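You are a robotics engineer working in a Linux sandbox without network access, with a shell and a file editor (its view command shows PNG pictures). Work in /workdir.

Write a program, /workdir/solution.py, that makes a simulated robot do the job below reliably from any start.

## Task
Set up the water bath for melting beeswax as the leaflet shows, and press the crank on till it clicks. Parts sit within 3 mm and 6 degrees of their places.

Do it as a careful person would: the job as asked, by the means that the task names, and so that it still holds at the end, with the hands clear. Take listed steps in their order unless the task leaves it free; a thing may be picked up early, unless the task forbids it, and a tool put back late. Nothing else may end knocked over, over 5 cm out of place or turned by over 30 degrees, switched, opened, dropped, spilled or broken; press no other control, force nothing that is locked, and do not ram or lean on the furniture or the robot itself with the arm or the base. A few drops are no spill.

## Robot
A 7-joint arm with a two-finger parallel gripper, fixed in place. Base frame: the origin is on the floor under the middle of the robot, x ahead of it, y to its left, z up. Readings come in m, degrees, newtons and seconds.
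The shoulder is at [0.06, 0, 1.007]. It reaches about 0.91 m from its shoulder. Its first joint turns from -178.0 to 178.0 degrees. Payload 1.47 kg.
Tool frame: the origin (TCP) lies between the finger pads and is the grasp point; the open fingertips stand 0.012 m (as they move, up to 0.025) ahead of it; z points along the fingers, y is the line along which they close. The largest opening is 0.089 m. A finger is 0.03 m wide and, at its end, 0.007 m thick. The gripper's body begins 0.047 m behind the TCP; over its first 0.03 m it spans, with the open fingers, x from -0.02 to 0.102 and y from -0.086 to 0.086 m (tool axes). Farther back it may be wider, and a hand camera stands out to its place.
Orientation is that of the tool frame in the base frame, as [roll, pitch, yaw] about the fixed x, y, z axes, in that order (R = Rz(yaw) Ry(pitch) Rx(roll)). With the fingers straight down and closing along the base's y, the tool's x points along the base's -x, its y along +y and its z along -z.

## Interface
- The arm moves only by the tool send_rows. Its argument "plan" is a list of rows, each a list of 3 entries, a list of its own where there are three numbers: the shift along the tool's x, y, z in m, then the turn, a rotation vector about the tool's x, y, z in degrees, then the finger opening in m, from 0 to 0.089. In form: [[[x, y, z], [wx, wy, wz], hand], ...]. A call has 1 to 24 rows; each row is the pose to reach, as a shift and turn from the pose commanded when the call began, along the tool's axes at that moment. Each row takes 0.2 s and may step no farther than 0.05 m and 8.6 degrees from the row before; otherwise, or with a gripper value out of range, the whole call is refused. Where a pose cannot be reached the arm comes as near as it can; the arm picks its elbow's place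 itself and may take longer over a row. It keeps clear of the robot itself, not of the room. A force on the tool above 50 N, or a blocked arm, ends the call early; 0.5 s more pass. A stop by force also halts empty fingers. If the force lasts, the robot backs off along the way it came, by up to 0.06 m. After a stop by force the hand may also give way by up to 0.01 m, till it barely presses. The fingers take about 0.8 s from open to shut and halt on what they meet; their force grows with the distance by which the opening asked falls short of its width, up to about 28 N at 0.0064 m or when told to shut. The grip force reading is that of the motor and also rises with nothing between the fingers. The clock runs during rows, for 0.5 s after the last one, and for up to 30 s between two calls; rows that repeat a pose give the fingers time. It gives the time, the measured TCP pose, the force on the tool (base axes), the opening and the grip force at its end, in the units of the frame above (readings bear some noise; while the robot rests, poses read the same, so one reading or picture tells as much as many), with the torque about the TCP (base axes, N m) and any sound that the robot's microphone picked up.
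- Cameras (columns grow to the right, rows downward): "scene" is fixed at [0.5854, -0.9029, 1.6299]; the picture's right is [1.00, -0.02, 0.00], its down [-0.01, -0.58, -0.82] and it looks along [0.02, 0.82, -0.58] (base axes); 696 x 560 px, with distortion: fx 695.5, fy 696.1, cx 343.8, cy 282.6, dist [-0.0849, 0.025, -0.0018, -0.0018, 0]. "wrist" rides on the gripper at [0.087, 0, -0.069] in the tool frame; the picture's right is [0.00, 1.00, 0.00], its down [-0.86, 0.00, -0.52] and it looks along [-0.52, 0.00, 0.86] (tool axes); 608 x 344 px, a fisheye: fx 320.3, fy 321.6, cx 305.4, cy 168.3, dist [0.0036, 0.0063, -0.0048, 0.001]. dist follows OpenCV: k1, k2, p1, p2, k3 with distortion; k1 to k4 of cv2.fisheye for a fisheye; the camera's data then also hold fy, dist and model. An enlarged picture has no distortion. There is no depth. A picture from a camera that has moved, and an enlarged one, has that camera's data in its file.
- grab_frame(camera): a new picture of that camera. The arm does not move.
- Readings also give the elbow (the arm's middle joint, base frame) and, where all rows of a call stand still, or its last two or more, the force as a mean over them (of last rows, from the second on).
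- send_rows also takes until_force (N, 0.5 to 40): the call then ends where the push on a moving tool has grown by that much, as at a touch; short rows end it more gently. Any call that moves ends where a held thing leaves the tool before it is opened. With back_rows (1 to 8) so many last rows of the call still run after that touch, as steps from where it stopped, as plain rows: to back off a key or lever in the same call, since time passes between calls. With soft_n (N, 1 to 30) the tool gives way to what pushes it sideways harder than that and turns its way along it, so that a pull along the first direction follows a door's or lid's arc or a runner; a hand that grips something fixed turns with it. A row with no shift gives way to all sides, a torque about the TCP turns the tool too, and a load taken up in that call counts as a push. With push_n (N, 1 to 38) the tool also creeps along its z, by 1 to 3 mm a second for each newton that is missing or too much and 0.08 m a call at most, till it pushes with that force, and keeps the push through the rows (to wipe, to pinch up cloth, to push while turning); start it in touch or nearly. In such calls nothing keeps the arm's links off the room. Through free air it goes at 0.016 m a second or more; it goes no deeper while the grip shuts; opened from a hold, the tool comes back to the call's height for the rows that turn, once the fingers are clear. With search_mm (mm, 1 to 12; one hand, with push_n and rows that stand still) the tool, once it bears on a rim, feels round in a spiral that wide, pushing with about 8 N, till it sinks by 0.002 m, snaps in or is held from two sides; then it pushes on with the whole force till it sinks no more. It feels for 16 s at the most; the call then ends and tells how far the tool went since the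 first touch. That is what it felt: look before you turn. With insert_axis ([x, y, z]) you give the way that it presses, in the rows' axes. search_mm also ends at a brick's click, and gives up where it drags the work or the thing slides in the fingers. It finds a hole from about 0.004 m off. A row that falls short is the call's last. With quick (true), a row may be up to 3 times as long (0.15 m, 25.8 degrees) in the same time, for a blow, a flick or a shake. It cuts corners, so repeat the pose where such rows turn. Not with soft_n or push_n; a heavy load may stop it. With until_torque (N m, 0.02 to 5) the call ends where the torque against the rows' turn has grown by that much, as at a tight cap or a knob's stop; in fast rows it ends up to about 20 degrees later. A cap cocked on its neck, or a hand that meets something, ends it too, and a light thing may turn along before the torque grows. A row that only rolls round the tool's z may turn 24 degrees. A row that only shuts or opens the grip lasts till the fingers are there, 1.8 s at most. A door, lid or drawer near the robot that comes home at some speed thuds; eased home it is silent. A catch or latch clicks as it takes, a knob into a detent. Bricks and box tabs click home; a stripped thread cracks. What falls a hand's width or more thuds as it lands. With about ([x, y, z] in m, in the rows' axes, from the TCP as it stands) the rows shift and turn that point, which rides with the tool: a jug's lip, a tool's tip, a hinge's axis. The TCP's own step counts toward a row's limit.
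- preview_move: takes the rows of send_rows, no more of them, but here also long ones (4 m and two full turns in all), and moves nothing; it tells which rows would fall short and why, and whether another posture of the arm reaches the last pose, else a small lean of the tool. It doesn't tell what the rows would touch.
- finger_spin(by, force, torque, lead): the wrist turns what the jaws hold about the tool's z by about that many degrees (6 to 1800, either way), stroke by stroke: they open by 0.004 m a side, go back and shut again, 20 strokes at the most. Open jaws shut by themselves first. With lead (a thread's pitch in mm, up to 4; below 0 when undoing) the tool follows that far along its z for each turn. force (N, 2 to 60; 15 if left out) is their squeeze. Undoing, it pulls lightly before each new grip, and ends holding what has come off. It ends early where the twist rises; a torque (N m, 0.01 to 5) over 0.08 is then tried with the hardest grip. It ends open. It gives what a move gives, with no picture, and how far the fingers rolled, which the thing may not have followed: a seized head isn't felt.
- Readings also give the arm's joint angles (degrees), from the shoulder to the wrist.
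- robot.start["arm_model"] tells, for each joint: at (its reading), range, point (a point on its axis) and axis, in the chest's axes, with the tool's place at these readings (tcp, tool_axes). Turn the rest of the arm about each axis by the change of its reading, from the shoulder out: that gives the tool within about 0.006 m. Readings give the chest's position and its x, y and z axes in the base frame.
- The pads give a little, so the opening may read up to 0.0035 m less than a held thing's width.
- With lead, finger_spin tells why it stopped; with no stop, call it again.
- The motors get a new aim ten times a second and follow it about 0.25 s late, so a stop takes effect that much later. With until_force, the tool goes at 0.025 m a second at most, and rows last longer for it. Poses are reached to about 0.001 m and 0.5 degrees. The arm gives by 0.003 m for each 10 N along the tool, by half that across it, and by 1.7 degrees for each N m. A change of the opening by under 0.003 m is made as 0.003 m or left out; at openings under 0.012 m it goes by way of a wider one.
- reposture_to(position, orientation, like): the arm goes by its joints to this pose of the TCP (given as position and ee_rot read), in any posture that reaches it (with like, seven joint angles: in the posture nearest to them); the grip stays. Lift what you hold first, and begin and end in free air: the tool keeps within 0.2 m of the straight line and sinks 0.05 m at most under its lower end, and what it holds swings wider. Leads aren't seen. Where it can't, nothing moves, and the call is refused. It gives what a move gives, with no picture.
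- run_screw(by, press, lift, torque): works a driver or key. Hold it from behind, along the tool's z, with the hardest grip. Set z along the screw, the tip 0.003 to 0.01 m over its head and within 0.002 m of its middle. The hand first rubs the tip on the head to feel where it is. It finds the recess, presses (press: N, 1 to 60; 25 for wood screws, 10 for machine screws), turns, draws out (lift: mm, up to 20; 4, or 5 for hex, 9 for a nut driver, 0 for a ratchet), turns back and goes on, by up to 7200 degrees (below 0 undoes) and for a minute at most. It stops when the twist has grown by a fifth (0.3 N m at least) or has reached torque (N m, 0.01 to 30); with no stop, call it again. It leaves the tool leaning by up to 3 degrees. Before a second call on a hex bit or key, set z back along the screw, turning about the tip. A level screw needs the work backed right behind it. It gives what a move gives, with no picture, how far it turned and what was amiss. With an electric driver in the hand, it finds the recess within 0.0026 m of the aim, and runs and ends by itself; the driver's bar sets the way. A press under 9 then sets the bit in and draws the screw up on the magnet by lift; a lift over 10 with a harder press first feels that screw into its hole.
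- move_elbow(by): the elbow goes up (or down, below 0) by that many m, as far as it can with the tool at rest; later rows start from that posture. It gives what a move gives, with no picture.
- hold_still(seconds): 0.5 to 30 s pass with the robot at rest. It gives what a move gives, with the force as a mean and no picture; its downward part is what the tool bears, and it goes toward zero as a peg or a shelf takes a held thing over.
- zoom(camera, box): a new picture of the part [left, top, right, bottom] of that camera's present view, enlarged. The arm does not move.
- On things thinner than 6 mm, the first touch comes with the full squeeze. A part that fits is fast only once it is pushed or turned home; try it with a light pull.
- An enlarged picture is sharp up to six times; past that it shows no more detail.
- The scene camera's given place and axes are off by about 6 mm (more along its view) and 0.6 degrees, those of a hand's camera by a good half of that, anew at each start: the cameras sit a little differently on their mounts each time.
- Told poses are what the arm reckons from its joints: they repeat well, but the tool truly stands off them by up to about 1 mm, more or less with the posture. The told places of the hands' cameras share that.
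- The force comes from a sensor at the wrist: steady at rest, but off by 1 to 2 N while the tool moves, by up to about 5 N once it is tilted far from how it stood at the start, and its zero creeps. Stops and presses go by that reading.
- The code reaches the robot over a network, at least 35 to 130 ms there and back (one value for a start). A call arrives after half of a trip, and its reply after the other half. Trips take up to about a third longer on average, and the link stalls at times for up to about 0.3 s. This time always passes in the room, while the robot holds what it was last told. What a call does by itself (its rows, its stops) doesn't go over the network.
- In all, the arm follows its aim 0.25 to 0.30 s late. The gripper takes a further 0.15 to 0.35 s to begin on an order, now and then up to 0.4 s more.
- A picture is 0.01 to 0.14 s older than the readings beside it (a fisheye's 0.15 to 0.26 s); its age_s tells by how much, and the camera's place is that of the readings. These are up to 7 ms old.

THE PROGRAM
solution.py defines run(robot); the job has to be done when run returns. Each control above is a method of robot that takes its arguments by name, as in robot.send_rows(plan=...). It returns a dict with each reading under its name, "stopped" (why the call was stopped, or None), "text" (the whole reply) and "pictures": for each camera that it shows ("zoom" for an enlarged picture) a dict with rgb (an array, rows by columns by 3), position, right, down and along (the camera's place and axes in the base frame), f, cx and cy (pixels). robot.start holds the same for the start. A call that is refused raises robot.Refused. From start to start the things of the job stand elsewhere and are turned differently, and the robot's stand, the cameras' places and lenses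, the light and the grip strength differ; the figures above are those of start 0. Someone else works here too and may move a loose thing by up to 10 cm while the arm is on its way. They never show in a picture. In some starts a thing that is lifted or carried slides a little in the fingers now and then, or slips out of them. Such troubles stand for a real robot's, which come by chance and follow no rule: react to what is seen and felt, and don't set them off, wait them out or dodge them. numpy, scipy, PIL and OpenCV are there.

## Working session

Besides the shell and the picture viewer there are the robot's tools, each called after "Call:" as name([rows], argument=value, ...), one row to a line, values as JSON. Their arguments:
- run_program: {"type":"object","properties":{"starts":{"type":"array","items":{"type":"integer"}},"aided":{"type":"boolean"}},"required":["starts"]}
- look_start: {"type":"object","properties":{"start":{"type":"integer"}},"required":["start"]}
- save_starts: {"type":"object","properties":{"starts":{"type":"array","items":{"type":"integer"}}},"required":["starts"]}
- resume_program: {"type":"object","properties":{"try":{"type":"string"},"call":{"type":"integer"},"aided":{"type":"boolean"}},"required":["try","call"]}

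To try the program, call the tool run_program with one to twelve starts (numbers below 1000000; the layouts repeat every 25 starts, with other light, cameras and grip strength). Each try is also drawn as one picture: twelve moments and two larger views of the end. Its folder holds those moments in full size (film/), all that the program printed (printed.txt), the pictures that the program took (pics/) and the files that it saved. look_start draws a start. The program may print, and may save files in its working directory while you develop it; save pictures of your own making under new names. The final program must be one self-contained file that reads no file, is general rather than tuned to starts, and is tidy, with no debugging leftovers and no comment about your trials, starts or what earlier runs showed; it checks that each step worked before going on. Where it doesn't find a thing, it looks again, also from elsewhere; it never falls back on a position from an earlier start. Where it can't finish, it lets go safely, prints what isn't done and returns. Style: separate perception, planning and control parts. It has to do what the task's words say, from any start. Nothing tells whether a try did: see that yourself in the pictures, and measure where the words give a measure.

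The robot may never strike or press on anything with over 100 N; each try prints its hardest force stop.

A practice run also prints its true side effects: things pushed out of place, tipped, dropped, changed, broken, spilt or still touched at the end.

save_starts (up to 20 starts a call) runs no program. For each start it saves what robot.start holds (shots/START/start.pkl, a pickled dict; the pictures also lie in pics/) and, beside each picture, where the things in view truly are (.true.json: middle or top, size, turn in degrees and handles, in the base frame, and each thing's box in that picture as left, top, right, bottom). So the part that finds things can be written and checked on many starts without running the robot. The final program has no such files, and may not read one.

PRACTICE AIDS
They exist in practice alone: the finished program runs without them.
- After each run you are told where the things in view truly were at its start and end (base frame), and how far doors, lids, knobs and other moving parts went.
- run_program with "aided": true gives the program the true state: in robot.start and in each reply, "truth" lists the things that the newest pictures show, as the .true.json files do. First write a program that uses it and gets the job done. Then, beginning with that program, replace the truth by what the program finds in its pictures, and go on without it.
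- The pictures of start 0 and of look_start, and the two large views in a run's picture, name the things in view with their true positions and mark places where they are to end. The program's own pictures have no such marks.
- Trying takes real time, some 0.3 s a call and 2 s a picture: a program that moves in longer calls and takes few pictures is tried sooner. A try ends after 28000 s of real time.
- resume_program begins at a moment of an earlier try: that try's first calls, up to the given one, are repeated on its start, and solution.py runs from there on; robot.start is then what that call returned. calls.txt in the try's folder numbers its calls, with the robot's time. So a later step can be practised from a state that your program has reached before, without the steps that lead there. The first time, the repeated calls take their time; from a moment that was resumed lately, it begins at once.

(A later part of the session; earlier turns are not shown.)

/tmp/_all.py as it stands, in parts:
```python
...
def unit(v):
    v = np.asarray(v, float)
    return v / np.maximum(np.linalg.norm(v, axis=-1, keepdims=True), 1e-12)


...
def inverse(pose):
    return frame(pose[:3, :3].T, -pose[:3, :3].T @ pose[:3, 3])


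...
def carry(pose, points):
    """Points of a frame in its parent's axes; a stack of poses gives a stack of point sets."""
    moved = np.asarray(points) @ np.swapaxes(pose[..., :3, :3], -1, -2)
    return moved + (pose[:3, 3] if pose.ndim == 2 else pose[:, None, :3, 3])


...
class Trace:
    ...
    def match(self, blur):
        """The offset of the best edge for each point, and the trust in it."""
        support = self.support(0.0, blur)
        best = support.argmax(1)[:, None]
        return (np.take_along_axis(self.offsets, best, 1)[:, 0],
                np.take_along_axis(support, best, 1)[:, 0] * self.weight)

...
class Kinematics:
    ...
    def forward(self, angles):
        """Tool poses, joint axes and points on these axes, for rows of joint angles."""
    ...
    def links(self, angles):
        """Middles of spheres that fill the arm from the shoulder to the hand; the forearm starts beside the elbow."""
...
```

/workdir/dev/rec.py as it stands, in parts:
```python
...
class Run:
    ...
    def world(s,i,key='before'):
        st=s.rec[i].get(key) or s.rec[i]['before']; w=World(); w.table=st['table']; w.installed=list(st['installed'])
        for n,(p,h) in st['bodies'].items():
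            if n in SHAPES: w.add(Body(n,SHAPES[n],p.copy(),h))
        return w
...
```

Call:
run_program(starts=[121,106,113,114,115,117,118,119,120,122,123,124])

```text
start 121: the program ran to its end; ended at 619 s after 398 calls; force stops 0; side effects: none; picture: runs/025_start121/film.png
truly, at the start (base frame, m): warmer stand middle [0.62, 0.083, 0.778], turned -80.0 degrees; unlit tea light middle [0.534, 0.241, 0.758], turned 18.0 degrees; oblong water pan middle [0.65, 0.288, 0.778], turned 88.0 degrees; red pan cover middle [0.691, -0.19, 0.766], turned -13.0 degrees; melting beaker middle [0.495, 0.47, 0.767], turned -7.0 degrees; stirring paddle middle [0.503, 0.311, 0.806], turned -52.0 degrees; beaker lid middle [0.452, 0.025, 0.758], turned -72.0 degrees; dial thermometer middle [0.547, -0.141, 0.768], turned 112.0 degrees; stirring crank middle [0.731, 0.093, 0.76], turned -125.0 degrees; beige prep board middle [0.61, 0.073, 0.745], turned -90.0 degrees
truly, at the end (base frame, m): warmer stand middle [0.62, 0.083, 0.778], turned -80.0 degrees; oblong water pan middle [0.621, 0.082, 0.824], turned -80.0 degrees; red pan cover middle [0.621, 0.083, 0.861], turned 100.0 degrees; melting beaker middle [0.622, 0.083, 0.847], turned -109.0 degrees; stirring paddle middle [0.621, 0.083, 0.865], turned -171.0 degrees; beaker lid middle [0.622, 0.083, 0.891], turned -64.0 degrees; dial thermometer middle [0.612, 0.139, 0.856], turned 6.0 degrees; stirring crank middle [0.618, 0.101, 0.924], turned 99.0 degrees; beige prep board middle [0.61, 0.073, 0.745], turned -90.0 degrees; thermometer holder middle [0.505, -0.187, 0.778], turned -90.0 degrees; water bath leaflet middle [0.901, 0.09, 0.873], turned -90.0 degrees

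start 106: the program ran to its end; ended at 589 s after 382 calls; force stops 0; side effects: none; picture: runs/025_start106/film.png
truly, at the start (base frame, m): warmer stand middle [0.721, 0.143, 0.778], turned -50.0 degrees; unlit tea light middle [0.536, 0.171, 0.758], turned 81.0 degrees; oblong water pan middle [0.584, 0.351, 0.778], turned 44.0 degrees; red pan cover middle [0.911, 0.036, 0.766], turned 145.0 degrees; melting beaker middle [0.491, 0.406, 0.793], turned 22.0 degrees; stirring paddle middle [0.704, 0.321, 0.806], turned 137.0 degrees; beaker lid middle [0.607, 0.046, 0.758], turned 18.0 degrees; dial thermometer middle [0.833, -0.102, 0.768], turned 10.0 degrees; stirring crank middle [0.698, 0.013, 0.765], turned -46.0 degrees
truly, at the end (base frame, m): warmer stand middle [0.721, 0.143, 0.778], turned -50.0 degrees; oblong water pan middle [0.721, 0.144, 0.824], turned 130.0 degrees; red pan cover middle [0.72, 0.145, 0.861], turned 130.0 degrees; melting beaker middle [0.72, 0.144, 0.847], turned -26.0 degrees; stirring paddle middle [0.722, 0.143, 0.865], turned 40.0 degrees; beaker lid middle [0.721, 0.143, 0.891], turned 66.0 degrees; dial thermometer middle [0.684, 0.188, 0.856], turned 14.0 degrees; stirring crank middle [0.711, 0.157, 0.924], turned 130.0 degrees; beige prep board middle [0.689, 0.175, 0.745], turned -46.0 degrees; thermometer holder middle [0.792, -0.086, 0.778], turned -46.0 degrees

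start 113: the program ran to its end; ended at 559 s after 350 calls; force stops 0; side effects: none; picture: runs/025_start113/film.png
truly, at the start (base frame, m): warmer stand middle [0.631, 0.247, 0.778], turned -109.0 degrees; unlit tea light middle [0.492, 0.153, 0.758], turned -45.0 degrees; oblong water pan middle [0.522, 0.382, 0.778], turned 37.0 degrees; red pan cover middle [0.849, 0.017, 0.766], turned 30.0 degrees; melting beaker middle [0.324, 0.322, 0.793], turned 52.0 degrees; stirring paddle middle [0.445, 0.202, 0.806], turned 116.0 degrees; beaker lid middle [0.552, 0.093, 0.758], turned -45.0 degrees; dial thermometer middle [0.7, -0.017, 0.768], turned -108.0 degrees; stirring crank middle [0.69, 0.112, 0.76], turned -157.0 degrees; beige prep board middle [0.616, 0.177, 0.745], turned -45.0 degrees
truly, at the end (base frame, m): warmer stand middle [0.631, 0.247, 0.778], turned -109.0 degrees; oblong water pan middle [0.631, 0.248, 0.824], turned 71.0 degrees; red pan cover middle [0.632, 0.248, 0.861], turned 71.0 degrees; melting beaker middle [0.631, 0.247, 0.847], turned 25.0 degrees; stirring paddle middle [0.632, 0.249, 0.865], turned 71.0 degrees; beaker lid middle [0.632, 0.248, 0.891], turned -29.0 degrees; dial thermometer middle [0.65, 0.302, 0.856], turned 35.0 degrees; stirring crank middle [0.638, 0.266, 0.924], turned 70.0 degrees; beige prep board middle [0.616, 0.177, 0.745], turned -45.0 degrees; water bath leaflet middle [0.821, 0.382, 0.873], turned -45.0 degrees; thermometer holder middle [0.726, -0.081, 0.778], turned -45.0 degrees

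start 114: the program ran to its end; ended at 556 s after 364 calls; force stops 0; side effects: none; picture: runs/025_start114/film.png
truly, at the start (base frame, m): warmer stand middle [0.584, -0.412, 0.778], turned 0.0 degrees; unlit tea light middle [0.406, -0.34, 0.758], turned -90.0 degrees; oblong water pan middle [0.526, -0.244, 0.778], turned 91.0 degrees; red pan cover middle [0.518, -0.681, 0.766], turned 100.0 degrees; melting beaker middle [0.402, -0.13, 0.793], turned -136.0 degrees; stirring paddle middle [0.393, -0.233, 0.806], turned -12.0 degrees; beaker lid middle [0.368, -0.462, 0.758], turned 158.0 degrees; dial thermometer middle [0.383, -0.738, 0.758], turned -27.0 degrees; stirring crank middle [0.523, -0.538, 0.76], turned -82.0 degrees; beige prep board middle [0.511, -0.41, 0.745], turned -90.0 degrees; thermometer holder middle [0.406, -0.67, 0.778], turned -90.0 degrees
truly, at the end (base frame, m): warmer stand middle [0.584, -0.412, 0.778], turned 0.0 degrees; oblong water pan middle [0.585, -0.412, 0.824], turned 180.0 degrees; red pan cover middle [0.584, -0.411, 0.861], turned 180.0 degrees; melting beaker middle [0.584, -0.412, 0.847], turned -139.0 degrees; stirring paddle middle [0.584, -0.413, 0.865], turned 90.0 degrees; beaker lid middle [0.585, -0.412, 0.891], turned -91.0 degrees; dial thermometer middle [0.527, -0.411, 0.856], turned 86.0 degrees; stirring crank middle [0.566, -0.413, 0.924], turned -180.0 degrees; beige prep board middle [0.511, -0.41, 0.745], turned -90.0 degrees; water bath leaflet middle [0.801, -0.41, 0.873], turned -90.0 degrees; thermometer holder middle [0.406, -0.67, 0.778], turned -90.0 degrees

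start 115: the program ran to its end; ended at 505 s after 341 calls; force stops 0; side effects: none; picture: runs/025_start115/film.png
truly, at the start (base frame, m): warmer stand middle [0.693, 0.269, 0.778], turned -117.0 degrees; unlit tea light middle [0.52, 0.188, 0.758], turned -46.0 degrees; oblong water pan middle [0.574, 0.405, 0.778], turned 42.0 degrees; red pan cover middle [0.863, 0.137, 0.766], turned -39.0 degrees; melting beaker middle [0.394, 0.383, 0.793], turned -123.0 degrees; stirring paddle middle [0.453, 0.273, 0.806], turned -120.0 degrees; beaker lid middle [0.556, 0.077, 0.758], turned 33.0 degrees; dial thermometer middle [0.751, -0.012, 0.768], turned 82.0 degrees; stirring crank middle [0.69, 0.079, 0.76], turned -128.0 degrees; beige prep board middle [0.644, 0.21, 0.745], turned -46.0 degrees
truly, at the end (base frame, m): warmer stand middle [0.693, 0.269, 0.778], turned -117.0 degrees; oblong water pan middle [0.693, 0.269, 0.824], turned 63.0 degrees; red pan cover middle [0.693, 0.269, 0.861], turned -117.0 degrees; melting beaker middle [0.693, 0.269, 0.847], turned -154.0 degrees; stirring paddle middle [0.694, 0.27, 0.865], turned -26.0 degrees; beaker lid middle [0.694, 0.271, 0.891], turned 61.0 degrees; dial thermometer middle [0.667, 0.219, 0.856], turned -169.0 degrees; stirring crank middle [0.686, 0.254, 0.924], turned -117.0 degrees; beige prep board middle [0.644, 0.21, 0.745], turned -46.0 degrees; water bath leaflet middle [0.856, 0.418, 0.873], turned -45.0 degrees; thermometer holder middle [0.749, -0.05, 0.778], turned -46.0 degrees

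start 117: the program ran to its end; ended at 551 s after 380 calls; force stops 0; side effects: none; picture: runs/025_start117/film.png
truly, at the start (base frame, m): warmer stand middle [0.718, 0.163, 0.778], turned 93.0 degrees; unlit tea light middle [0.528, 0.117, 0.758], turned -45.0 degrees; oblong water pan middle [0.542, 0.315, 0.778], turned 45.0 degrees; red pan cover middle [0.861, 0.015, 0.766], turned -171.0 degrees; melting beaker middle [0.42, 0.33, 0.793], turned 48.0 degrees; stirring paddle middle [0.418, 0.237, 0.806], turned 134.0 degrees; beaker lid middle [0.558, 0.002, 0.757], turned 32.0 degrees; dial thermometer middle [0.731, -0.093, 0.768], turned -46.0 degrees; stirring crank middle [0.511, 0.044, 0.754], turned 46.0 degrees
truly, at the end (base frame, m): warmer stand middle [0.718, 0.163, 0.778], turned 93.0 degrees; oblong water pan middle [0.718, 0.162, 0.824], turned 93.0 degrees; red pan cover middle [0.717, 0.16, 0.861], turned -87.0 degrees; melting beaker middle [0.718, 0.161, 0.847], turned 48.0 degrees; stirring paddle middle [0.719, 0.162, 0.865], turned -176.0 degrees; beaker lid middle [0.719, 0.162, 0.891], turned 141.0 degrees; dial thermometer middle [0.721, 0.104, 0.856], turned -164.0 degrees; stirring crank middle [0.72, 0.143, 0.924], turned -87.0 degrees; beige prep board middle [0.651, 0.142, 0.745], turned -45.0 degrees; thermometer holder middle [0.761, -0.116, 0.778], turned -45.0 degrees; water bath leaflet middle [0.856, 0.347, 0.873], turned -45.0 degrees

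start 118: the program ran to its end; ended at 461 s after 310 calls; force stops 0; side effects: none; picture: runs/025_start118/film.png
truly, at the start (base frame, m): warmer stand middle [0.646, 0.189, 0.778], turned -65.0 degrees; unlit tea light middle [0.457, 0.117, 0.758], turned -45.0 degrees; oblong water pan middle [0.513, 0.298, 0.778], turned -139.0 degrees; red pan cover middle [0.785, 0.054, 0.766], turned 24.0 degrees; melting beaker middle [0.282, 0.281, 0.793], turned 97.0 degrees; stirring paddle middle [0.426, 0.186, 0.806], turned 150.0 degrees; beaker lid middle [0.465, 0.021, 0.756], turned 43.0 degrees; dial thermometer middle [0.736, -0.12, 0.772], turned -96.0 degrees; stirring crank middle [0.586, -0.015, 0.76], turned 38.0 degrees; beige prep board middle [0.581, 0.142, 0.745], turned -45.0 degrees; thermometer holder middle [0.69, -0.116, 0.778], turned -45.0 degrees
truly, at the end (base frame, m): warmer stand middle [0.646, 0.189, 0.778], turned -65.0 degrees; oblong water pan middle [0.647, 0.188, 0.824], turned 115.0 degrees; red pan cover middle [0.646, 0.189, 0.861], turned 115.0 degrees; melting beaker middle [0.646, 0.188, 0.847], turned 64.0 degrees; stirring paddle middle [0.646, 0.188, 0.865], turned -65.0 degrees; beaker lid middle [0.647, 0.188, 0.891], turned 157.0 degrees; dial thermometer middle [0.622, 0.24, 0.856], turned 82.0 degrees; stirring crank middle [0.639, 0.205, 0.924], turned 115.0 degrees; beige prep board middle [0.581, 0.142, 0.745], turned -45.0 degrees; water bath leaflet middle [0.786, 0.347, 0.873], turned -45.0 degrees; thermometer holder middle [0.69, -0.116, 0.778], turned -45.0 degrees

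start 119: the program ran to its end; ended at 622 s after 377 calls; force stops 0; side effects: none; picture: runs/025_start119/film.png
truly, at the start (base frame, m): warmer stand middle [0.689, -0.323, 0.778], turned 112.0 degrees; unlit tea light middle [0.506, -0.29, 0.758], turned -90.0 degrees; oblong water pan middle [0.656, -0.16, 0.778], turned 0.0 degrees; red pan cover middle [0.613, -0.645, 0.766], turned -91.0 degrees; melting beaker middle [0.642, -0.058, 0.793], turned -177.0 degrees; stirring paddle middle [0.493, -0.19, 0.806], turned 145.0 degrees; beaker lid middle [0.446, -0.497, 0.757], turned -88.0 degrees; dial thermometer middle [0.484, -0.603, 0.768], turned 144.0 degrees; stirring crank middle [0.588, -0.453, 0.76], turned -164.0 degrees; thermometer holder middle [0.506, -0.62, 0.778], turned -90.0 degrees; beige prep board middle [0.611, -0.36, 0.745], turned -90.0 degrees
truly, at the end (base frame, m): warmer stand middle [0.689, -0.323, 0.778], turned 112.0 degrees; oblong water pan middle [0.688, -0.323, 0.824], turned -68.0 degrees; red pan cover middle [0.689, -0.322, 0.861], turned 111.0 degrees; melting beaker middle [0.689, -0.322, 0.847], turned 164.0 degrees; stirring paddle middle [0.688, -0.323, 0.865], turned -159.0 degrees; beaker lid middle [0.689, -0.323, 0.891], turned 9.0 degrees; dial thermometer middle [0.669, -0.269, 0.856], turned -1.0 degrees; stirring crank middle [0.682, -0.306, 0.924], turned 111.0 degrees; beige prep board middle [0.611, -0.36, 0.745], turned -90.0 degrees; water bath leaflet middle [0.901, -0.36, 0.873], turned -90.0 degrees; thermometer holder middle [0.506, -0.62, 0.778], turned -90.0 degrees

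start 120: the program ran to its end; ended at 492 s after 329 calls; force stops 0; side effects: none; picture: runs/025_start120/film.png
truly, at the start (base frame, m): warmer stand middle [0.424, 0.565, 0.778], turned -66.0 degrees; unlit tea light middle [0.325, 0.395, 0.758], turned -1.0 degrees; oblong water pan middle [0.198, 0.62, 0.778], turned -173.0 degrees; red pan cover middle [0.607, 0.563, 0.766], turned -106.0 degrees; melting beaker middle [0.086, 0.509, 0.793], turned -110.0 degrees; stirring paddle middle [0.283, 0.48, 0.806], turned 107.0 degrees; beaker lid middle [0.394, 0.368, 0.758], turned 76.0 degrees; dial thermometer middle [0.569, 0.415, 0.768], turned -142.0 degrees; stirring crank middle [0.327, 0.331, 0.754], turned 126.0 degrees; beige prep board middle [0.396, 0.5, 0.745], turned -1.0 degrees
truly, at the end (base frame, m): warmer stand middle [0.424, 0.565, 0.778], turned -66.0 degrees; oblong water pan middle [0.425, 0.565, 0.824], turned -66.0 degrees; red pan cover middle [0.424, 0.565, 0.861], turned -66.0 degrees; melting beaker middle [0.425, 0.566, 0.847], turned -120.0 degrees; stirring paddle middle [0.425, 0.565, 0.865], turned -155.0 degrees; beaker lid middle [0.425, 0.565, 0.891], turned 83.0 degrees; dial thermometer middle [0.448, 0.514, 0.856], turned -151.0 degrees; stirring crank middle [0.433, 0.549, 0.924], turned -65.0 degrees; beige prep board middle [0.397, 0.5, 0.745], turned -1.0 degrees; thermometer holder middle [0.655, 0.392, 0.778], turned -1.0 degrees; water bath leaflet middle [0.41, 0.801, 0.873], turned 0.0 degrees

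start 122: the program ran to its end; ended at 543 s after 342 calls; force stops 0; side effects: none; picture: runs/025_start122/film.png
truly, at the start (base frame, m): warmer stand middle [0.678, 0.269, 0.778], turned -134.0 degrees; unlit tea light middle [0.528, 0.259, 0.758], turned -45.0 degrees; oblong water pan middle [0.518, 0.451, 0.778], turned 155.0 degrees; red pan cover middle [0.884, 0.174, 0.766], turned -50.0 degrees; melting beaker middle [0.359, 0.427, 0.793], turned -69.0 degrees; stirring paddle middle [0.445, 0.322, 0.806], turned -114.0 degrees; beaker lid middle [0.585, 0.161, 0.758], turned 164.0 degrees; dial thermometer middle [0.736, -0.045, 0.755], turned 156.0 degrees; stirring crank middle [0.69, 0.106, 0.76], turned -137.0 degrees
truly, at the end (base frame, m): warmer stand middle [0.678, 0.269, 0.778], turned -134.0 degrees; oblong water pan middle [0.679, 0.269, 0.824], turned 46.0 degrees; red pan cover middle [0.678, 0.27, 0.861], turned -134.0 degrees; melting beaker middle [0.679, 0.27, 0.847], turned -105.0 degrees; stirring paddle middle [0.68, 0.271, 0.865], turned -43.0 degrees; beaker lid middle [0.679, 0.271, 0.891], turned 52.0 degrees; dial thermometer middle [0.639, 0.23, 0.856], turned 169.0 degrees; stirring crank middle [0.667, 0.258, 0.924], turned -134.0 degrees; beige prep board middle [0.651, 0.284, 0.745], turned -45.0 degrees; thermometer holder middle [0.761, 0.025, 0.778], turned -45.0 degrees; water bath leaflet middle [0.856, 0.489, 0.873], turned -45.0 degrees

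start 123: the program ran to its end; ended at 453 s after 313 calls; force stops 0; side effects: none; picture: runs/025_start123/film.png
truly, at the start (base frame, m): warmer stand middle [0.57, 0.262, 0.778], turned 114.0 degrees; unlit tea light middle [0.439, 0.21, 0.758], turned -46.0 degrees; oblong water pan middle [0.457, 0.407, 0.778], turned 44.0 degrees; red pan cover middle [0.821, 0.089, 0.766], turned 40.0 degrees; melting beaker middle [0.276, 0.332, 0.793], turned 57.0 degrees; stirring paddle middle [0.382, 0.306, 0.806], turned 10.0 degrees; beaker lid middle [0.467, 0.129, 0.758], turned 96.0 degrees; dial thermometer middle [0.694, -0.027, 0.768], turned 64.0 degrees; stirring crank middle [0.316, 0.256, 0.755], turned -157.0 degrees; beige prep board middle [0.563, 0.232, 0.745], turned -46.0 degrees; thermometer holder middle [0.668, -0.028, 0.778], turned -46.0 degrees
truly, at the end (base frame, m): warmer stand middle [0.57, 0.262, 0.778], turned 114.0 degrees; oblong water pan middle [0.57, 0.263, 0.824], turned 114.0 degrees; red pan cover middle [0.57, 0.264, 0.861], turned -65.0 degrees; melting beaker middle [0.57, 0.263, 0.847], turned 18.0 degrees; stirring paddle middle [0.57, 0.264, 0.865], turned 24.0 degrees; beaker lid middle [0.57, 0.263, 0.891], turned 162.0 degrees; dial thermometer middle [0.593, 0.212, 0.856], turned -145.0 degrees; stirring crank middle [0.577, 0.247, 0.924], turned -66.0 degrees; beige prep board middle [0.563, 0.232, 0.745], turned -46.0 degrees; thermometer holder middle [0.668, -0.028, 0.778], turned -46.0 degrees; water bath leaflet middle [0.786, 0.418, 0.873], turned -45.0 degrees

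start 124: the program ran to its end; ended at 1045 s after 626 calls; force stops 0; side effects: none; picture: runs/025_start124/film.png
truly, at the start (base frame, m): warmer stand middle [0.58, -0.391, 0.778], turned 16.0 degrees; unlit tea light middle [0.401, -0.316, 0.758], turned -124.0 degrees; oblong water pan middle [0.584, -0.183, 0.778], turned 151.0 degrees; red pan cover middle [0.576, -0.603, 0.766], turned 0.0 degrees; melting beaker middle [0.435, -0.12, 0.793], turned -103.0 degrees; stirring paddle middle [0.406, -0.255, 0.806], turned -90.0 degrees; beaker lid middle [0.364, -0.409, 0.758], turned -67.0 degrees; dial thermometer middle [0.358, -0.741, 0.773], turned -29.0 degrees; stirring crank middle [0.387, -0.568, 0.76], turned 11.0 degrees; beige prep board middle [0.511, -0.41, 0.745], turned -90.0 degrees; water bath leaflet middle [0.801, -0.41, 0.873], turned -90.0 degrees
truly, at the end (base frame, m): warmer stand middle [0.58, -0.391, 0.778], turned 16.0 degrees; oblong water pan middle [0.579, -0.391, 0.824], turned -164.0 degrees; red pan cover middle [0.58, -0.392, 0.861], turned -164.0 degrees; melting beaker middle [0.581, -0.392, 0.847], turned -116.0 degrees; stirring paddle middle [0.58, -0.391, 0.865], turned 15.0 degrees; beaker lid middle [0.58, -0.391, 0.891], turned -56.0 degrees; dial thermometer middle [0.526, -0.407, 0.856], turned 14.0 degrees; stirring crank middle [0.562, -0.396, 0.924], turned -165.0 degrees; beige prep board middle [0.511, -0.41, 0.745], turned -90.0 degrees; water bath leaflet middle [0.801, -0.41, 0.873], turned -90.0 degrees; thermometer holder middle [0.406, -0.67, 0.778], turned -90.0 degrees
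```

```bash
cd /workdir; dev/sm 025 22; cat runs/025_start*/printed.txt; grep -v '^   \|^  #' runs/025_start117/log.txt | grep "cover\|lowered\|^==" | sed 's/ slip \[\[.*//; s/ [0-9.]*s$//; s/, /,/g; s/true paddle \[\]//' | cut -c1-200 | head -60
```

```text
## 025_start106 real 2499 cpu 301 calls 382
[18] seems moved thermometer
way out cover direct=False lean 30/30 w18 cost 4.6 14s
[32] seems moved cover
[77] plan thermometer direct=False lean 27/22 w35 cost 4.7 grip [-20.7, 0.0, 57.8] 159.9s
## 025_start113 real 2374 cpu 277 calls 350
[18] seems moved thermometer
[63] plan crank direct=False lean 15/15 w58 cost 7.2 grip [16.4, 17.7, 16.4] 122.7s
## 025_start114 real 2389 cpu 321 calls 364
[19] track pan False d[0.0, 0.0, 0.0] r[0.0, 0.0, 0.0] agree [0.04]  0.2s
[20] track pan False d[0.0, 0.0, 0.0] r[0.0, 0.0, 0.0] agree [0.04, 0.08]  0.7s
!! Trouble the pan isn't where it was
[21] track pan False d[0.0, 0.0, 0.0] r[0.0, 0.0, 0.0] agree [0.05]  0.3s
[22] track pan False d[0.0, 0.0, 0.0] r[0.0, 0.0, 0.0] agree [0.05, 0.08]  0.8s
[79] plan thermometer direct=False lean 34/30 w35 cost 5.9 grip [-21.3, 0.0, 60.2] 190.6s
## 025_start115 real 2112 cpu 198 calls 341
[75] plan thermometer direct=False lean 17/8 w4 cost 3.7 grip [-18.2, 0.0, 24.1] 76.8s
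## 025_start117 real 1981 cpu 121 calls 380
## 025_start118 real 1771 cpu 113 calls 310
## 025_start119 real 2370 cpu 305 calls 377
[19] track pan False d[0.0, 0.0, 0.0] r[0.0, 0.0, 0.0] agree [0.07]  0.3s
[20] track pan False d[0.0, 0.0, 0.0] r[0.0, 0.0, 0.0] agree [0.07, 0.12]  0.8s
!! Trouble the pan isn't where it was
[21] track pan False d[0.0, 0.0, 0.0] r[0.0, 0.0, 0.0] agree [0.09]  0.2s
[22] track pan False d[0.0, 0.0, 0.0] r[0.0, 0.0, 0.0] agree [0.09, 0.12]  0.8s
[34] plan cover direct=False lean 45/45 w14 cost 5.8 grip [-63.7, 0.0, 42.3] 19.2s
## 025_start120 real 1738 cpu 119 calls 329
[18] seems moved thermometer
## 025_start121 real 2159 cpu 197 calls 398
way out crank direct=False lean 10/8 w58 cost 3.0 27s
[38] seems moved paddle
## 025_start122 real 2260 cpu 258 calls 342
[61] plan crank direct=False lean 8/8 w58 cost 7.2 grip [16.4, 17.5, 18.7] 122.0s
## 025_start123 real 1705 cpu 104 calls 313
## 025_start124 real 3052 cpu 480 calls 626
[27] plan cover direct=False lean 23/22 w28 cost 2.6 grip [-57.0, -2.4, 41.7] 9.2s
[65] plan crank direct=False lean 7/8 w58 cost 7.1 grip [16.4, 17.5, 18.7] 126.0s
!! Trouble the arm stopped on its way (stopped in row 12: the arm was blocked (upper arm on something outside)
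!! Trouble the thermometer isn't to be seen
!! Trouble the thermometer isn't to be seen
!! Trouble the arm stopped on its way (stopped in row 12: the arm was blocked (upper arm on something outside)
lowered to 0.9
== install tealight done at call 66; misfit [0.7,1.2]  off axis [-0.0,-0.3]
lowered to 0.2
== install pan done at call 101; misfit [0.8,0.3]  off axis [0.8,0.2]
[28] plan cover direct=True lean 45/45 w14 cost 3.2 grip [-47.1,-0.0,45.5]
[29] track cover True d[0.4,-0.0,0.4] r[-0.1,-0.0,-0.0] agree [0.8,0.75] 
[30] track cover(held) True d[0.3,0.5,-0.3] r[0.0,-0.1,0.1] agree [0.76,0.72] 
[31] track cover(held) True d[0.2,-0.0,-0.4] r[-0.1,0.3,-0.1] agree [0.76,0.72] 
[33] match cover d[-0.0,-0.1,-0.1] r[-0.1,-0.1,0.0] [0.76,0.72] stand d[-0.2,-0.2,0.0] r[-0.0,-0.0,-0.1] [0.41,0.65] pan d[-0.1,0.1,0.0] r[0.0,-0.0,-0.0] [0.7,0.75]
[34] track cover(held) True d[-0.3,0.4,0.3] r[0.1,0.1,-0.2] agree [0.78,0.71] 
[35] match cover d[-0.1,-0.2,0.2] r[-0.1,0.1,0.1] [0.79,0.73] stand d[-0.1,-0.3,-0.0] r[0.0,0.0,-0.0] [0.0,0.62] pan d[-0.1,-0.1,-0.0] r[0.0,0.0,0.1] [0.52,0.69]
lowered to 0.2
[36] track cover True d[-0.6,-0.6,0.3] r[-0.1,-0.3,-0.1] agree [0.71,0.79] 
== install cover done at call 136; misfit [0.6,0.3]  off axis [0.4,-0.4]
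[42] track cover True d[0.2,0.2,-0.4] r[-0.1,-0.0,-0.0] agree [0.75,0.7] 
[43] match beaker d[-0.3,-0.1,0.1] r[-0.0,0.0,-0.0] [0.74,0.67] stand d[0.3,0.1,-0.0] r[-0.0,0.0,0.1] [0.54,0.54] cover d[-0.2,-0.1,-0.1] r[0.0,0.0,0.0] [0.75,0.7]
lowered to 0.8
== install beaker done at call 165; misfit [0.6,0.2]  off axis [-0.2,-0.4]
[50] track cover True d[0.1,0.3,0.1] r[-0.1,0.0,-0.0] agree [0.71,0.73] 
[51] match paddle d[-0.1,0.0,-0.1] r[-0.0,0.0,-0.0] [0.87,0.93] stand d[0.2,0.1,-0.0] r[-0.0,0.0,0.1] [0.6,0.54] cover d[-0.1,0.0,0.0] r[-0.0,-0.0,0.0] [0.72,0.73] beaker d[-0.3,-0.3,-0.2] r[-0.1,0.0,
lowered to 3.3
[53] track cover True d[0.1,-0.1,0.1] r[0.0,-0.0,-0.0] agree [0.73,0.72] 
[54] match paddle d[-0.1,-0.0,0.0] r[0.0,0.0,-0.0] [0.88,0.94] stand d[-0.1,-0.1,-0.0] r[-0.0,-0.0,0.0] [0.6,0.56] cover d[-0.1,-0.0,-0.1] r[-0.0,0.0,0.0] [0.74,0.72] beaker d[-0.0,0.1,-0.1] r[-0.0,0.
[56] track cover True d[0.2,-0.2,0.2] r[-0.0,-0.0,-0.0] agree [0.71,0.72] 
[57] match paddle d[-0.2,-0.0,-0.0] r[0.0,0.0,-0.0] [0.88,0.93] stand d[-0.0,-0.1,-0.0] r[-0.0,-0.0,-0.0] [0.6,0.54] cover d[-0.2,0.0,-0.0] r[0.0,-0.0,0.0] [0.72,0.73] beaker d[-0.1,0.1,-0.1] r[0.0,-0
lowered to 0.1
== install paddle done at call 208; misfit [1.8,0.2]  off axis [1.3,-1.5]
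[64] track cover True d[0.3,0.0,0.1] r[-0.1,0.0,0.1] agree [0.75,0.71] 
[65] match lid d[-0.1,0.0,-0.1] r[-0.0,-0.1,-0.0] [0.89,0.85] stand d[0.1,-0.1,-0.0] r[-0.0,0.0,-0.1] [0.56,0.67] cover d[0.0,0.0,0.1] r[-0.1,-0.0,-0.0] [0.77,0.72] beaker d[-0.1,-0.1,0.0] r[-0.0,0.1,
lowered to 0.2
== install lid done at call 237; misfit [0.2,0.2]  off axis [0.1,-0.1]
== note_spin paddle done at call 240; misfit [1.4,0.5]  off axis [1.2,-1.3]
[73] track cover True d[-0.4,1.6,-0.5] r[-0.0,0.0,0.1] agree [0.61,0.0] 
[74] match crank d[0.1,0.0,-0.1] r[-0.0,0.0,-0.0] [0.87,0.0] stand d[0.0,0.0,-0.0] r[0.0,0.0,0.0] [0.0,0.0] cover d[-0.0,0.0,-0.1] r[-0.0,-0.0,0.0] [0.62,0.0] paddle d[0.0,-0.0,-0.0] r[-0.0,-0.0,-0.0]
[76] match crank d[0.1,-0.0,-0.0] r[0.0,0.0,0.0] [0.87,0.0] stand d[0.0,0.0,0.0] r[0.0,0.0,0.0] [0.0,0.0] cover d[0.1,0.2,-0.1] r[-0.0,-0.0,0.0] [0.6,0.0] paddle d[-0.0,-0.0,-0.1] r[0.3,0.2,-0.0] [0.6
lowered to 1.4
== install crank done at call 279; misfit [1.4,0.4]  off axis [1.9,0.6]
== press_crank crank done at call 279; misfit [1.4,0.4]  off axis [1.9,0.6]
== swing_crank_aside crank done at call 279; misfit [1.4,0.4]  off axis [1.9,0.6]
[85] track cover True d[0.2,-1.1,0.0] r[0.2,0.0,-0.1] agree [0.63,0.71] 
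[86] match thermometer d[-0.0,0.1,0.2] r[-0.1,0.1,0.1] [0.81,0.0] stand d[-0.3,0.2,0.1] r[-0.0,-0.0,0.0] [0.0,0.64] cover d[-0.1,-0.0,-0.1] r[0.0,0.0,0.0] [0.64,0.73] paddle d[1.0,0.1,0.2] r[0.0,-0.0,
[88] track cover True d[0.0,0.2,0.3] r[0.0,0.0,-0.0] agree [0.63,0.65] 
[89] match thermometer d[0.1,-0.0,0.0] r[-0.0,-0.0,0.1] [0.8,0.0] stand d[-0.1,0.2,0.1] r[-0.0,-0.0,0.0] [0.04,0.65] cover d[-0.0,-0.0,-0.0] r[0.0,0.0,0.0] [0.64,0.73] paddle d[0.1,0.0,0.0] r[-0.0,-0.
lowered to 48.8
[91] track cover True d[-0.0,0.3,-0.3] r[0.0,0.1,0.0] agree [0.64,0.67] 
[92] match thermometer d[0.1,-0.1,-0.1] r[0.0,0.1,-0.1] [0.81,0.0] stand d[-0.1,-0.0,0.0] r[0.0,-0.0,0.0] [0.17,0.65] cover d[-0.0,0.1,-0.0] r[0.0,0.0,0.0] [0.65,0.7] paddle d[-0.0,-0.0,-0.0] r[-0.0,0
lowered to 48.9
lowered to 46.0
lowered to 3.9
lowered to 1.2
[98] track cover True d[-0.9,-2.9,0.3] r[-0.0,-0.1,-0.2] agree [0.77,0.75] 
[99] match thermometer d[-0.2,-0.0,0.1] r[-0.0,-0.1,-0.0] [0.87,0.76] stand d[0.2,-0.4,-0.2] r[0.0,0.0,-0.1] [0.39,0.62] cover d[-0.1,-0.1,-0.1] r[-0.0,-0.0,0.0] [0.77,0.76] paddle d[0.1,0.2,0.1] r[0.
lowered to 0.4
== install thermometer done at call 358; misfit [0.5,0.2]  off axis [3.0,-58.8]
== point_crank crank done at call 372; misfit [1.5,0.6]  off axis [0.9,-1.0]
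[106] track cover True d[0.1,0.2,-0.1] r[-0.0,0.0,-0.0] agree [0.76,0.78,0.66,0.79] 
inspect [] {'tealight': [2.0,1.2],'pan': [1.2,0.3],'cover': [1.4,0.2],'beaker': [1.0,0.1],'paddle': [0.8,0.5],'lid': [1.8,0.3],'crank': [1.3,0.6],'thermometer': [0.5,0.3]}
```

```bash
cd /workdir && grep -v '^      ' runs/025_start124/log.txt | grep -n "" | grep -B9 -A4 "Trouble the arm stopped" | cut -c1-250; grep -v '^   \|^  #' runs/025_start124/log.txt | grep "find\|Trouble\|^==" | cut -c1-110; grep -l "blocked" runs/*/log.txt
```

```text
242:  #355 move t570 n0 {'by': 0.3} [473.3, -634.0, 984.0] F [1.0, 0.1, -0.1] w 88.7 q [-78, 42, 25, 70, 11, 43, -38] out of reach, approached as far as the arm can: row 1
243:  #358 move t572 n0 {'by': 0.3} [473.3, -634.0, 984.0] F [1.0, 0.2, -0.1] w 88.7 q [-78, 42, 25, 70, 11, 43, -38] out of reach, approached as far as the arm can: row 1
244:  #359 send t575 n11  [476.8, -397.3, 989.5] F [0.6, -0.7, -0.3] w 88.7 q [-94, 11, 46, 111, 24, 44, -98] 
245:  #360 move t576 n0 {'by': 0.3} [477.2, -397.2, 989.6] F [1.1, -0.5, -0.2] w 88.7 q [-94, 11, 46, 111, 24, 44, -98] out of reach, approached as far as the arm can: row 1
246:  #365 move t578 n0 {'by': 0.3} [477.2, -397.2, 989.6] F [1.0, -0.5, -0.2] w 88.7 q [-94, 11, 46, 111, 24, 44, -98] out of reach, approached as far as the arm can: row 1
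247:  #366 send t582 n14  [378.4, -433.3, 1006.7] F [0.7, -0.2, -0.4] w 88.7 q [-87, 5, 31, 107, 6, 58, -7] 
248:  #367 move t583 n0 {'by': 0.3} [378.8, -433.0, 1007.2] F [0.6, -0.4, -0.2] w 88.7 q [-87, 5, 31, 107, 6, 58, -7] out of reach, approached as far as the arm can: row 1
249:  #370 move t585 n0 {'by': 0.3} [378.8, -433.0, 1007.2] F [0.6, -0.4, -0.3] w 88.7 q [-87, 5, 31, 107, 6, 58, -7] out of reach, approached as far as the arm can: row 1
250:  #371 send t588 n12  [419.6, -157.4, 999.5] F [0.8, 0.4, -0.6] w 88.7 q [-81, -44, 57, 136, 18, 59, 48] the upper arm leant on something, up to 17 N|stops so far: 1|stopped in row 12: the arm was blocked (upper arm on something outside); the com
251:!! Trouble the arm stopped on its way (stopped in row 12: the arm was blocked (upper arm on something outside); the commanded pose is now the measured one)
252:  #372 hold t590 n0 {'seconds': 1.5} [419.8, -156.6, 999.9] F [1.0, 0.4, -0.4] w 88.7 q [-81, -44, 57, 136, 18, 59, 48] the upper arm leant on something, up to 15 N|stops so far: 1
253:  #373 move t592 n0 {'by': 0.3} [419.3, -156.7, 1000.8] F [0.8, 0.4, -0.3] w 88.7 q [-47, -25, 32, 136, -11, 57, 72] out of reach, approached as far as the arm can: row 1|the upper arm leant on something, up to 15 N|stops so far: 1
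254:  #374 send t595 n14  [419.8, -560.5, 983.4] F [1.2, 0.7, -0.4] w 88.7 q [-65, 23, 18, 94, -48, 47, 90] stops so far: 1
255:  #375 hold t596 n0 {'seconds': 0.6} [419.7, -560.5, 984.6] F [1.1, 0.5, -0.2] w 88.7 q [-65, 23, 18, 94, -48, 47, 90] stops so far: 1
--
347:  #527 send t889 n11  [477.9, -397.6, 990.5] F [1.2, -0.2, -0.9] w 88.7 q [-95, 11, 46, 111, 24, 44, -98] stops so far: 1
348:  #528 move t890 n0 {'by': 0.3} [478.2, -397.5, 990.6] F [1.4, -0.4, -0.5] w 88.7 q [-95, 11, 46, 111, 24, 44, -98] out of reach, approached as far as the arm can: row 1|stops so far: 1
349:  #529 hold t891 n0 {'seconds': 0.6} [478.2, -397.5, 990.6] F [1.5, -0.5, -0.5] w 88.7 q [-95, 11, 46, 111, 24, 44, -98] stops so far: 1
350:  #533 move t892 n0 {'by': 0.3} [478.2, -397.5, 990.6] F [1.4, -0.4, -0.5] w 88.7 q [-95, 11, 46, 111, 24, 44, -98] out of reach, approached as far as the arm can: row 1|stops so far: 1
351:  #534 send t896 n14  [378.2, -432.6, 1006.5] F [1.3, -0.3, -0.2] w 88.7 q [-87, 5, 32, 107, 6, 58, -7] stops so far: 1
352:  #535 move t897 n0 {'by': 0.3} [378.4, -432.8, 1006.3] F [1.3, -0.2, -0.5] w 88.7 q [-87, 5, 32, 107, 6, 58, -7] out of reach, approached as far as the arm can: row 1|stops so far: 1
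353:  #536 hold t898 n0 {'seconds': 0.6} [378.5, -432.8, 1006.4] F [1.2, -0.2, -0.5] w 88.7 q [-87, 5, 32, 107, 6, 58, -7] stops so far: 1
354:  #538 move t899 n0 {'by': 0.3} [378.4, -432.8, 1006.3] F [1.2, -0.3, -0.6] w 88.7 q [-87, 5, 32, 107, 6, 58, -7] out of reach, approached as far as the arm can: row 1|stops so far: 1
355:  #539 send t903 n12  [419.2, -158.1, 1000.8] F [1.1, 0.1, -0.3] w 88.7 q [-78, -43, 55, 137, 16, 58, 49] the upper arm leant on something, up to 24 N|stops so far: 2|stopped in row 12: the arm was blocked (upper arm on something outside); the co
356:!! Trouble the arm stopped on its way (stopped in row 12: the arm was blocked (upper arm on something outside); the commanded pose is now the measured one)
357:  #540 hold t905 n0 {'seconds': 1.5} [419.2, -158.3, 1000.9] F [0.9, 0.2, -0.2] w 88.7 q [-78, -43, 55, 137, 16, 58, 49] stops so far: 2
358:  #541 move t907 n0 {'by': 0.3} [419.1, -158.1, 1001.1] F [1.2, 0.3, -0.5] w 88.7 q [-30, -22, 16, 136, -19, 58, 78] out of reach, approached as far as the arm can: row 1|stops so far: 2
359:  #542 send t910 n14  [418.6, -560.4, 982.7] F [1.6, 0.6, -0.8] w 88.7 q [-48, 22, -2, 95, -39, 43, 85] stops so far: 2
360:  #543 hold t912 n0 {'seconds': 0.6} [418.8, -560.3, 982.9] F [1.5, 0.7, -0.7] w 88.7 q [-48, 21, -2, 96, -39, 43, 85] stops so far: 2
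[9] find thermometer 10 None 8.1s
[10] find thermometer 21 None 56.1s
== install tealight done at call 103; misfit [1.4, 0.6] true paddle [] off axis [0.7, -1.1]
== install pan done at call 134; misfit [1.1, 0.6] true paddle [] off axis [-0.5, -0.1]
== install cover done at call 189; misfit [1.2, 0.4] true paddle [] off axis [0.5, -0.8]
== install beaker done at call 218; misfit [0.3, 0.1] true paddle [] off axis [0.4, -0.8]
== install paddle done at call 247; misfit [0.8, 0.2] true paddle [] off axis [-0.3, 0.4]
== install lid done at call 276; misfit [0.4, 0.3] true paddle [] off axis [0.2, -0.6]
== note_spin paddle done at call 279; misfit [0.8, 0.2] true paddle [] off axis [-0.0, 0.0]
== install crank done at call 343; misfit [1.1, 0.1] true paddle [] off axis [0.7, -0.1]
== press_crank crank done at call 343; misfit [1.1, 0.1] true paddle [] off axis [0.7, -0.1]
== swing_crank_aside crank done at call 343; misfit [1.1, 0.1] true paddle [] off axis [0.7, -0.1]
!! Trouble the arm stopped on its way (stopped in row 12: the arm was blocked (upper arm on something outside)
[82] find thermometer 9 None 26.5s
[83] find thermometer 11 None 30.6s
!! Trouble the thermometer isn't to be seen
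[84] find thermometer 9 None 26.6s
[85] find thermometer 11 None 30.7s
!! Trouble the thermometer isn't to be seen
!! Trouble the arm stopped on its way (stopped in row 12: the arm was blocked (upper arm on something outside)
[86] find thermometer 9 ([358.5, -742.1, 773.2], 5.3, 0.55) 28.9s
== install thermometer done at call 604; misfit [0.6, 1.1] true paddle [] off axis [-54.6, -15.2]
== point_crank crank done at call 618; misfit [0.4, 0.3] true paddle [] off axis [-0.3, -0.2]
runs/025_start124/log.txt
```

View /workdir/runs/025_start124/film.png

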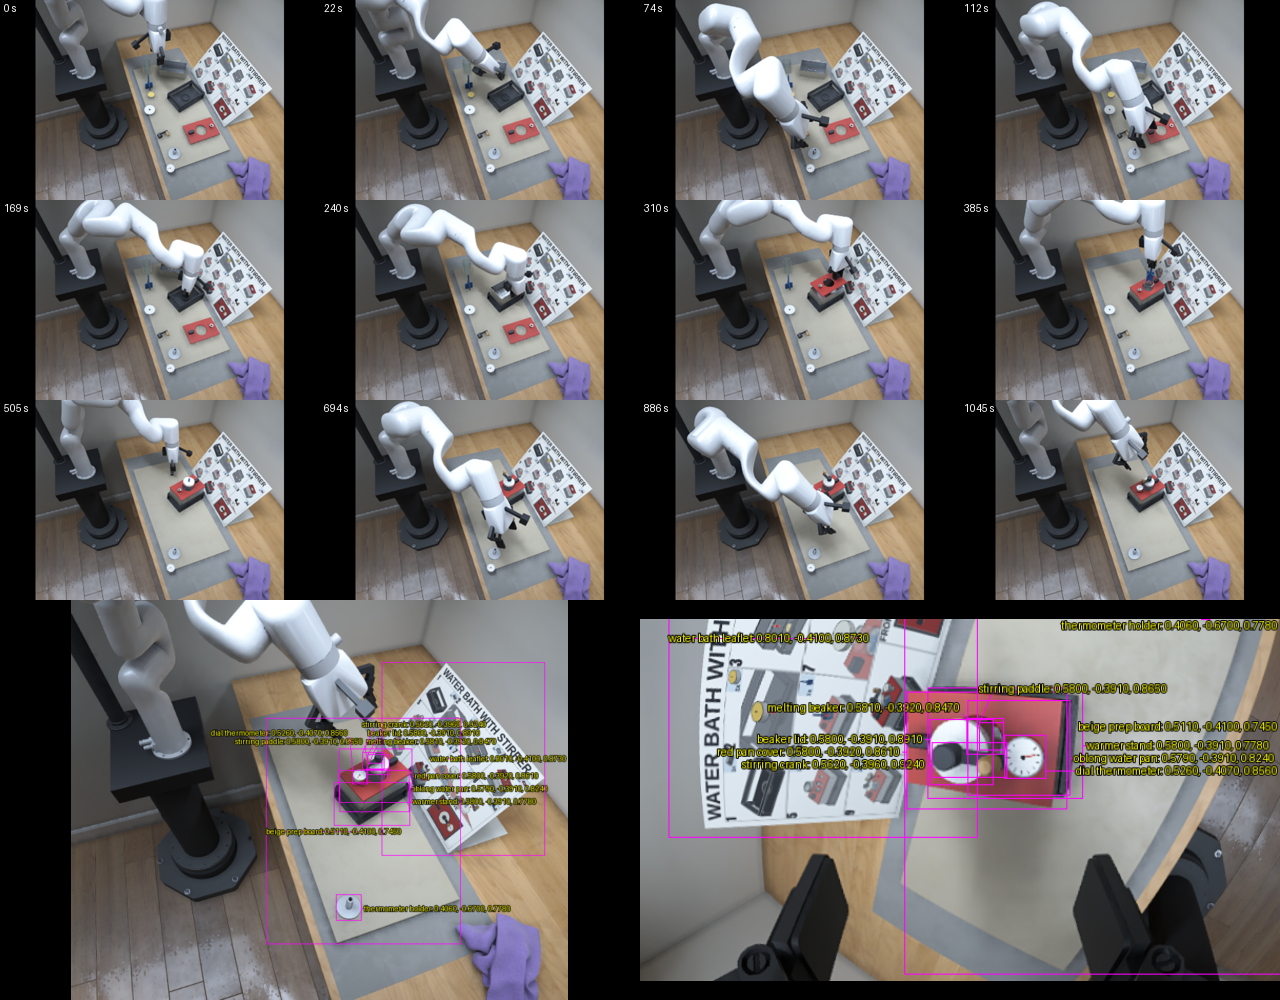

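```bash
cd /workdir && cat > dev/t24.py <<'E'
import sys
ARGS=sys.argv[1:]
exec(open('/workdir/dev/rec.py').read().split("if __name__")[0])
import re
for f in sorted(sum([glob.glob(f'/workdir/runs/{a}_*/rec.pkl') for a in ARGS],[])):
    d=f.split('/')[-2]; R=Run(d); rows=[]
    for l in open(R.d+'/log.txt'):
        m=re.match(r'\s+#(\d+) (\w+) .* q (\[[^\]]*\])',l)
        if m: rows.append((int(m[1]),m[2],eval(m[3])))
    q=np.radians([R.start['joint angles']]+[r[2] for r in rows]); _,ax,p=R.kin.forward(q)
    B=inverse(R.world(-1)['board'].pose); L=carry(B,R.kin.links(q).reshape(-1,3)).reshape(len(q),-1,3)
    el=p[:,3]-R.kin.shoulder; out=unit((p[:,4]-R.kin.shoulder)*[1,1,0]); side=np.cross(out,el)[:,2]
    x=L[:,:,0].min(1); k=x[1:].argmin()+1
    print(d,'shoulder x %.2f start %.2f min %.2f'%(carry(B,R.kin.shoulder)[0],x[0],x[k]),rows[k-1][:2],rows[k-1][2][:4],'side %.2f..%.2f'%(side[1:].min(),side[1:].max()),'n>0.1:',(abs(side)>0.1).sum(),'moves',sum(r[1]=='move' for r in rows))
E
python3 dev/t24.py 025 024 018
```

```text
018_start1002 shoulder x -0.41 start -0.40 min -0.44 (322, 'send') [2, 49, 0, 70] side -0.07..0.07 n>0.1: 0 moves 14
018_start25 shoulder x -0.27 start -0.36 min -0.43 (22, 'send') [-17, -31, 68, 124] side -0.06..0.14 n>0.1: 1 moves 9
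018_start26 shoulder x -0.32 start -0.43 min -0.43 (29, 'send') [-2, -23, 52, 122] side -0.06..0.09 n>0.1: 0 moves 10
018_start27 shoulder x -0.41 start -0.47 min -0.52 (315, 'send') [22, 69, -42, 50] side -0.07..0.07 n>0.1: 1 moves 13
018_start29 shoulder x -0.41 start -0.40 min -0.56 (21, 'send') [-64, -36, 52, 135] side -0.05..0.15 n>0.1: 1 moves 17
018_start33 shoulder x -0.41 start -0.40 min -0.46 (22, 'send') [-56, -12, 49, 123] side -0.04..0.05 n>0.1: 0 moves 8
018_start34 shoulder x -0.24 start -0.22 min -0.41 (24, 'send') [-35, -26, 87, 112] side -0.08..0.11 n>0.1: 3 moves 12
018_start36 shoulder x -0.35 start -0.35 min -0.45 (25, 'send') [38, -26, 48, 131] side -0.08..0.10 n>0.1: 1 moves 16
024_start41 shoulder x -0.31 start -0.39 min -0.44 (26, 'send') [-17, -30, 61, 128] side -0.14..0.13 n>0.1: 2 moves 36
024_start46 shoulder x 0.07 start -0.14 min -0.52 (164, 'send') [47, 59, 21, 53] side -0.06..0.09 n>0.1: 0 moves 18
024_start66 shoulder x -0.31 start -0.41 min -0.45 (25, 'send') [-18, -29, 63, 126] side -0.17..0.13 n>0.1: 3 moves 33
024_start71 shoulder x 0.07 start -0.37 min -0.52 (300, 'send') [61, 59, -9, 53] side -0.09..0.13 n>0.1: 2 moves 35
025_start106 shoulder x -0.31 start -0.28 min -0.39 (23, 'send') [-8, -5, 58, 117] side -0.12..0.10 n>0.1: 2 moves 16
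025_start113 shoulder x -0.27 start -0.25 min -0.44 (25, 'send') [-15, -34, 65, 127] side -0.11..0.15 n>0.1: 3 moves 19
025_start114 shoulder x -0.41 start -0.41 min -0.56 (21, 'send') [-65, -35, 52, 135] side -0.12..0.15 n>0.1: 3 moves 17
025_start115 shoulder x -0.25 start -0.24 min -0.40 (30, 'send') [-3, -21, 57, 119] side -0.10..0.10 n>0.1: 2 moves 12
025_start117 shoulder x -0.32 start -0.48 min -0.45 (25, 'send') [-17, -30, 61, 129] side -0.05..0.13 n>0.1: 1 moves 16
025_start118 shoulder x -0.27 start -0.23 min -0.42 (26, 'send') [-2, -33, 56, 132] side -0.08..0.14 n>0.1: 2 moves 14
025_start119 shoulder x -0.36 start -0.35 min -0.46 (25, 'send') [-92, -22, 84, 115] side -0.10..0.10 n>0.1: 0 moves 14
025_start120 shoulder x -0.33 start -0.33 min -0.41 (23, 'send') [40, -20, 50, 128] side -0.06..0.08 n>0.1: 0 moves 17
025_start121 shoulder x 0.08 start -0.07 min -0.51 (222, 'send') [50, 59, 14, 53] side -0.06..0.10 n>0.1: 1 moves 13
025_start122 shoulder x -0.22 start -0.26 min -0.46 (257, 'send') [80, 58, -23, 68] side -0.06..0.10 n>0.1: 0 moves 17
025_start123 shoulder x -0.18 start -0.15 min -0.39 (26, 'send') [-24, -26, 82, 115] side -0.03..0.11 n>0.1: 2 moves 14
025_start124 shoulder x -0.41 start -0.40 min -0.60 (371, 'send') [-81, -44, 57, 136] side -0.20..0.19 n>0.1: 11 moves 63
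```

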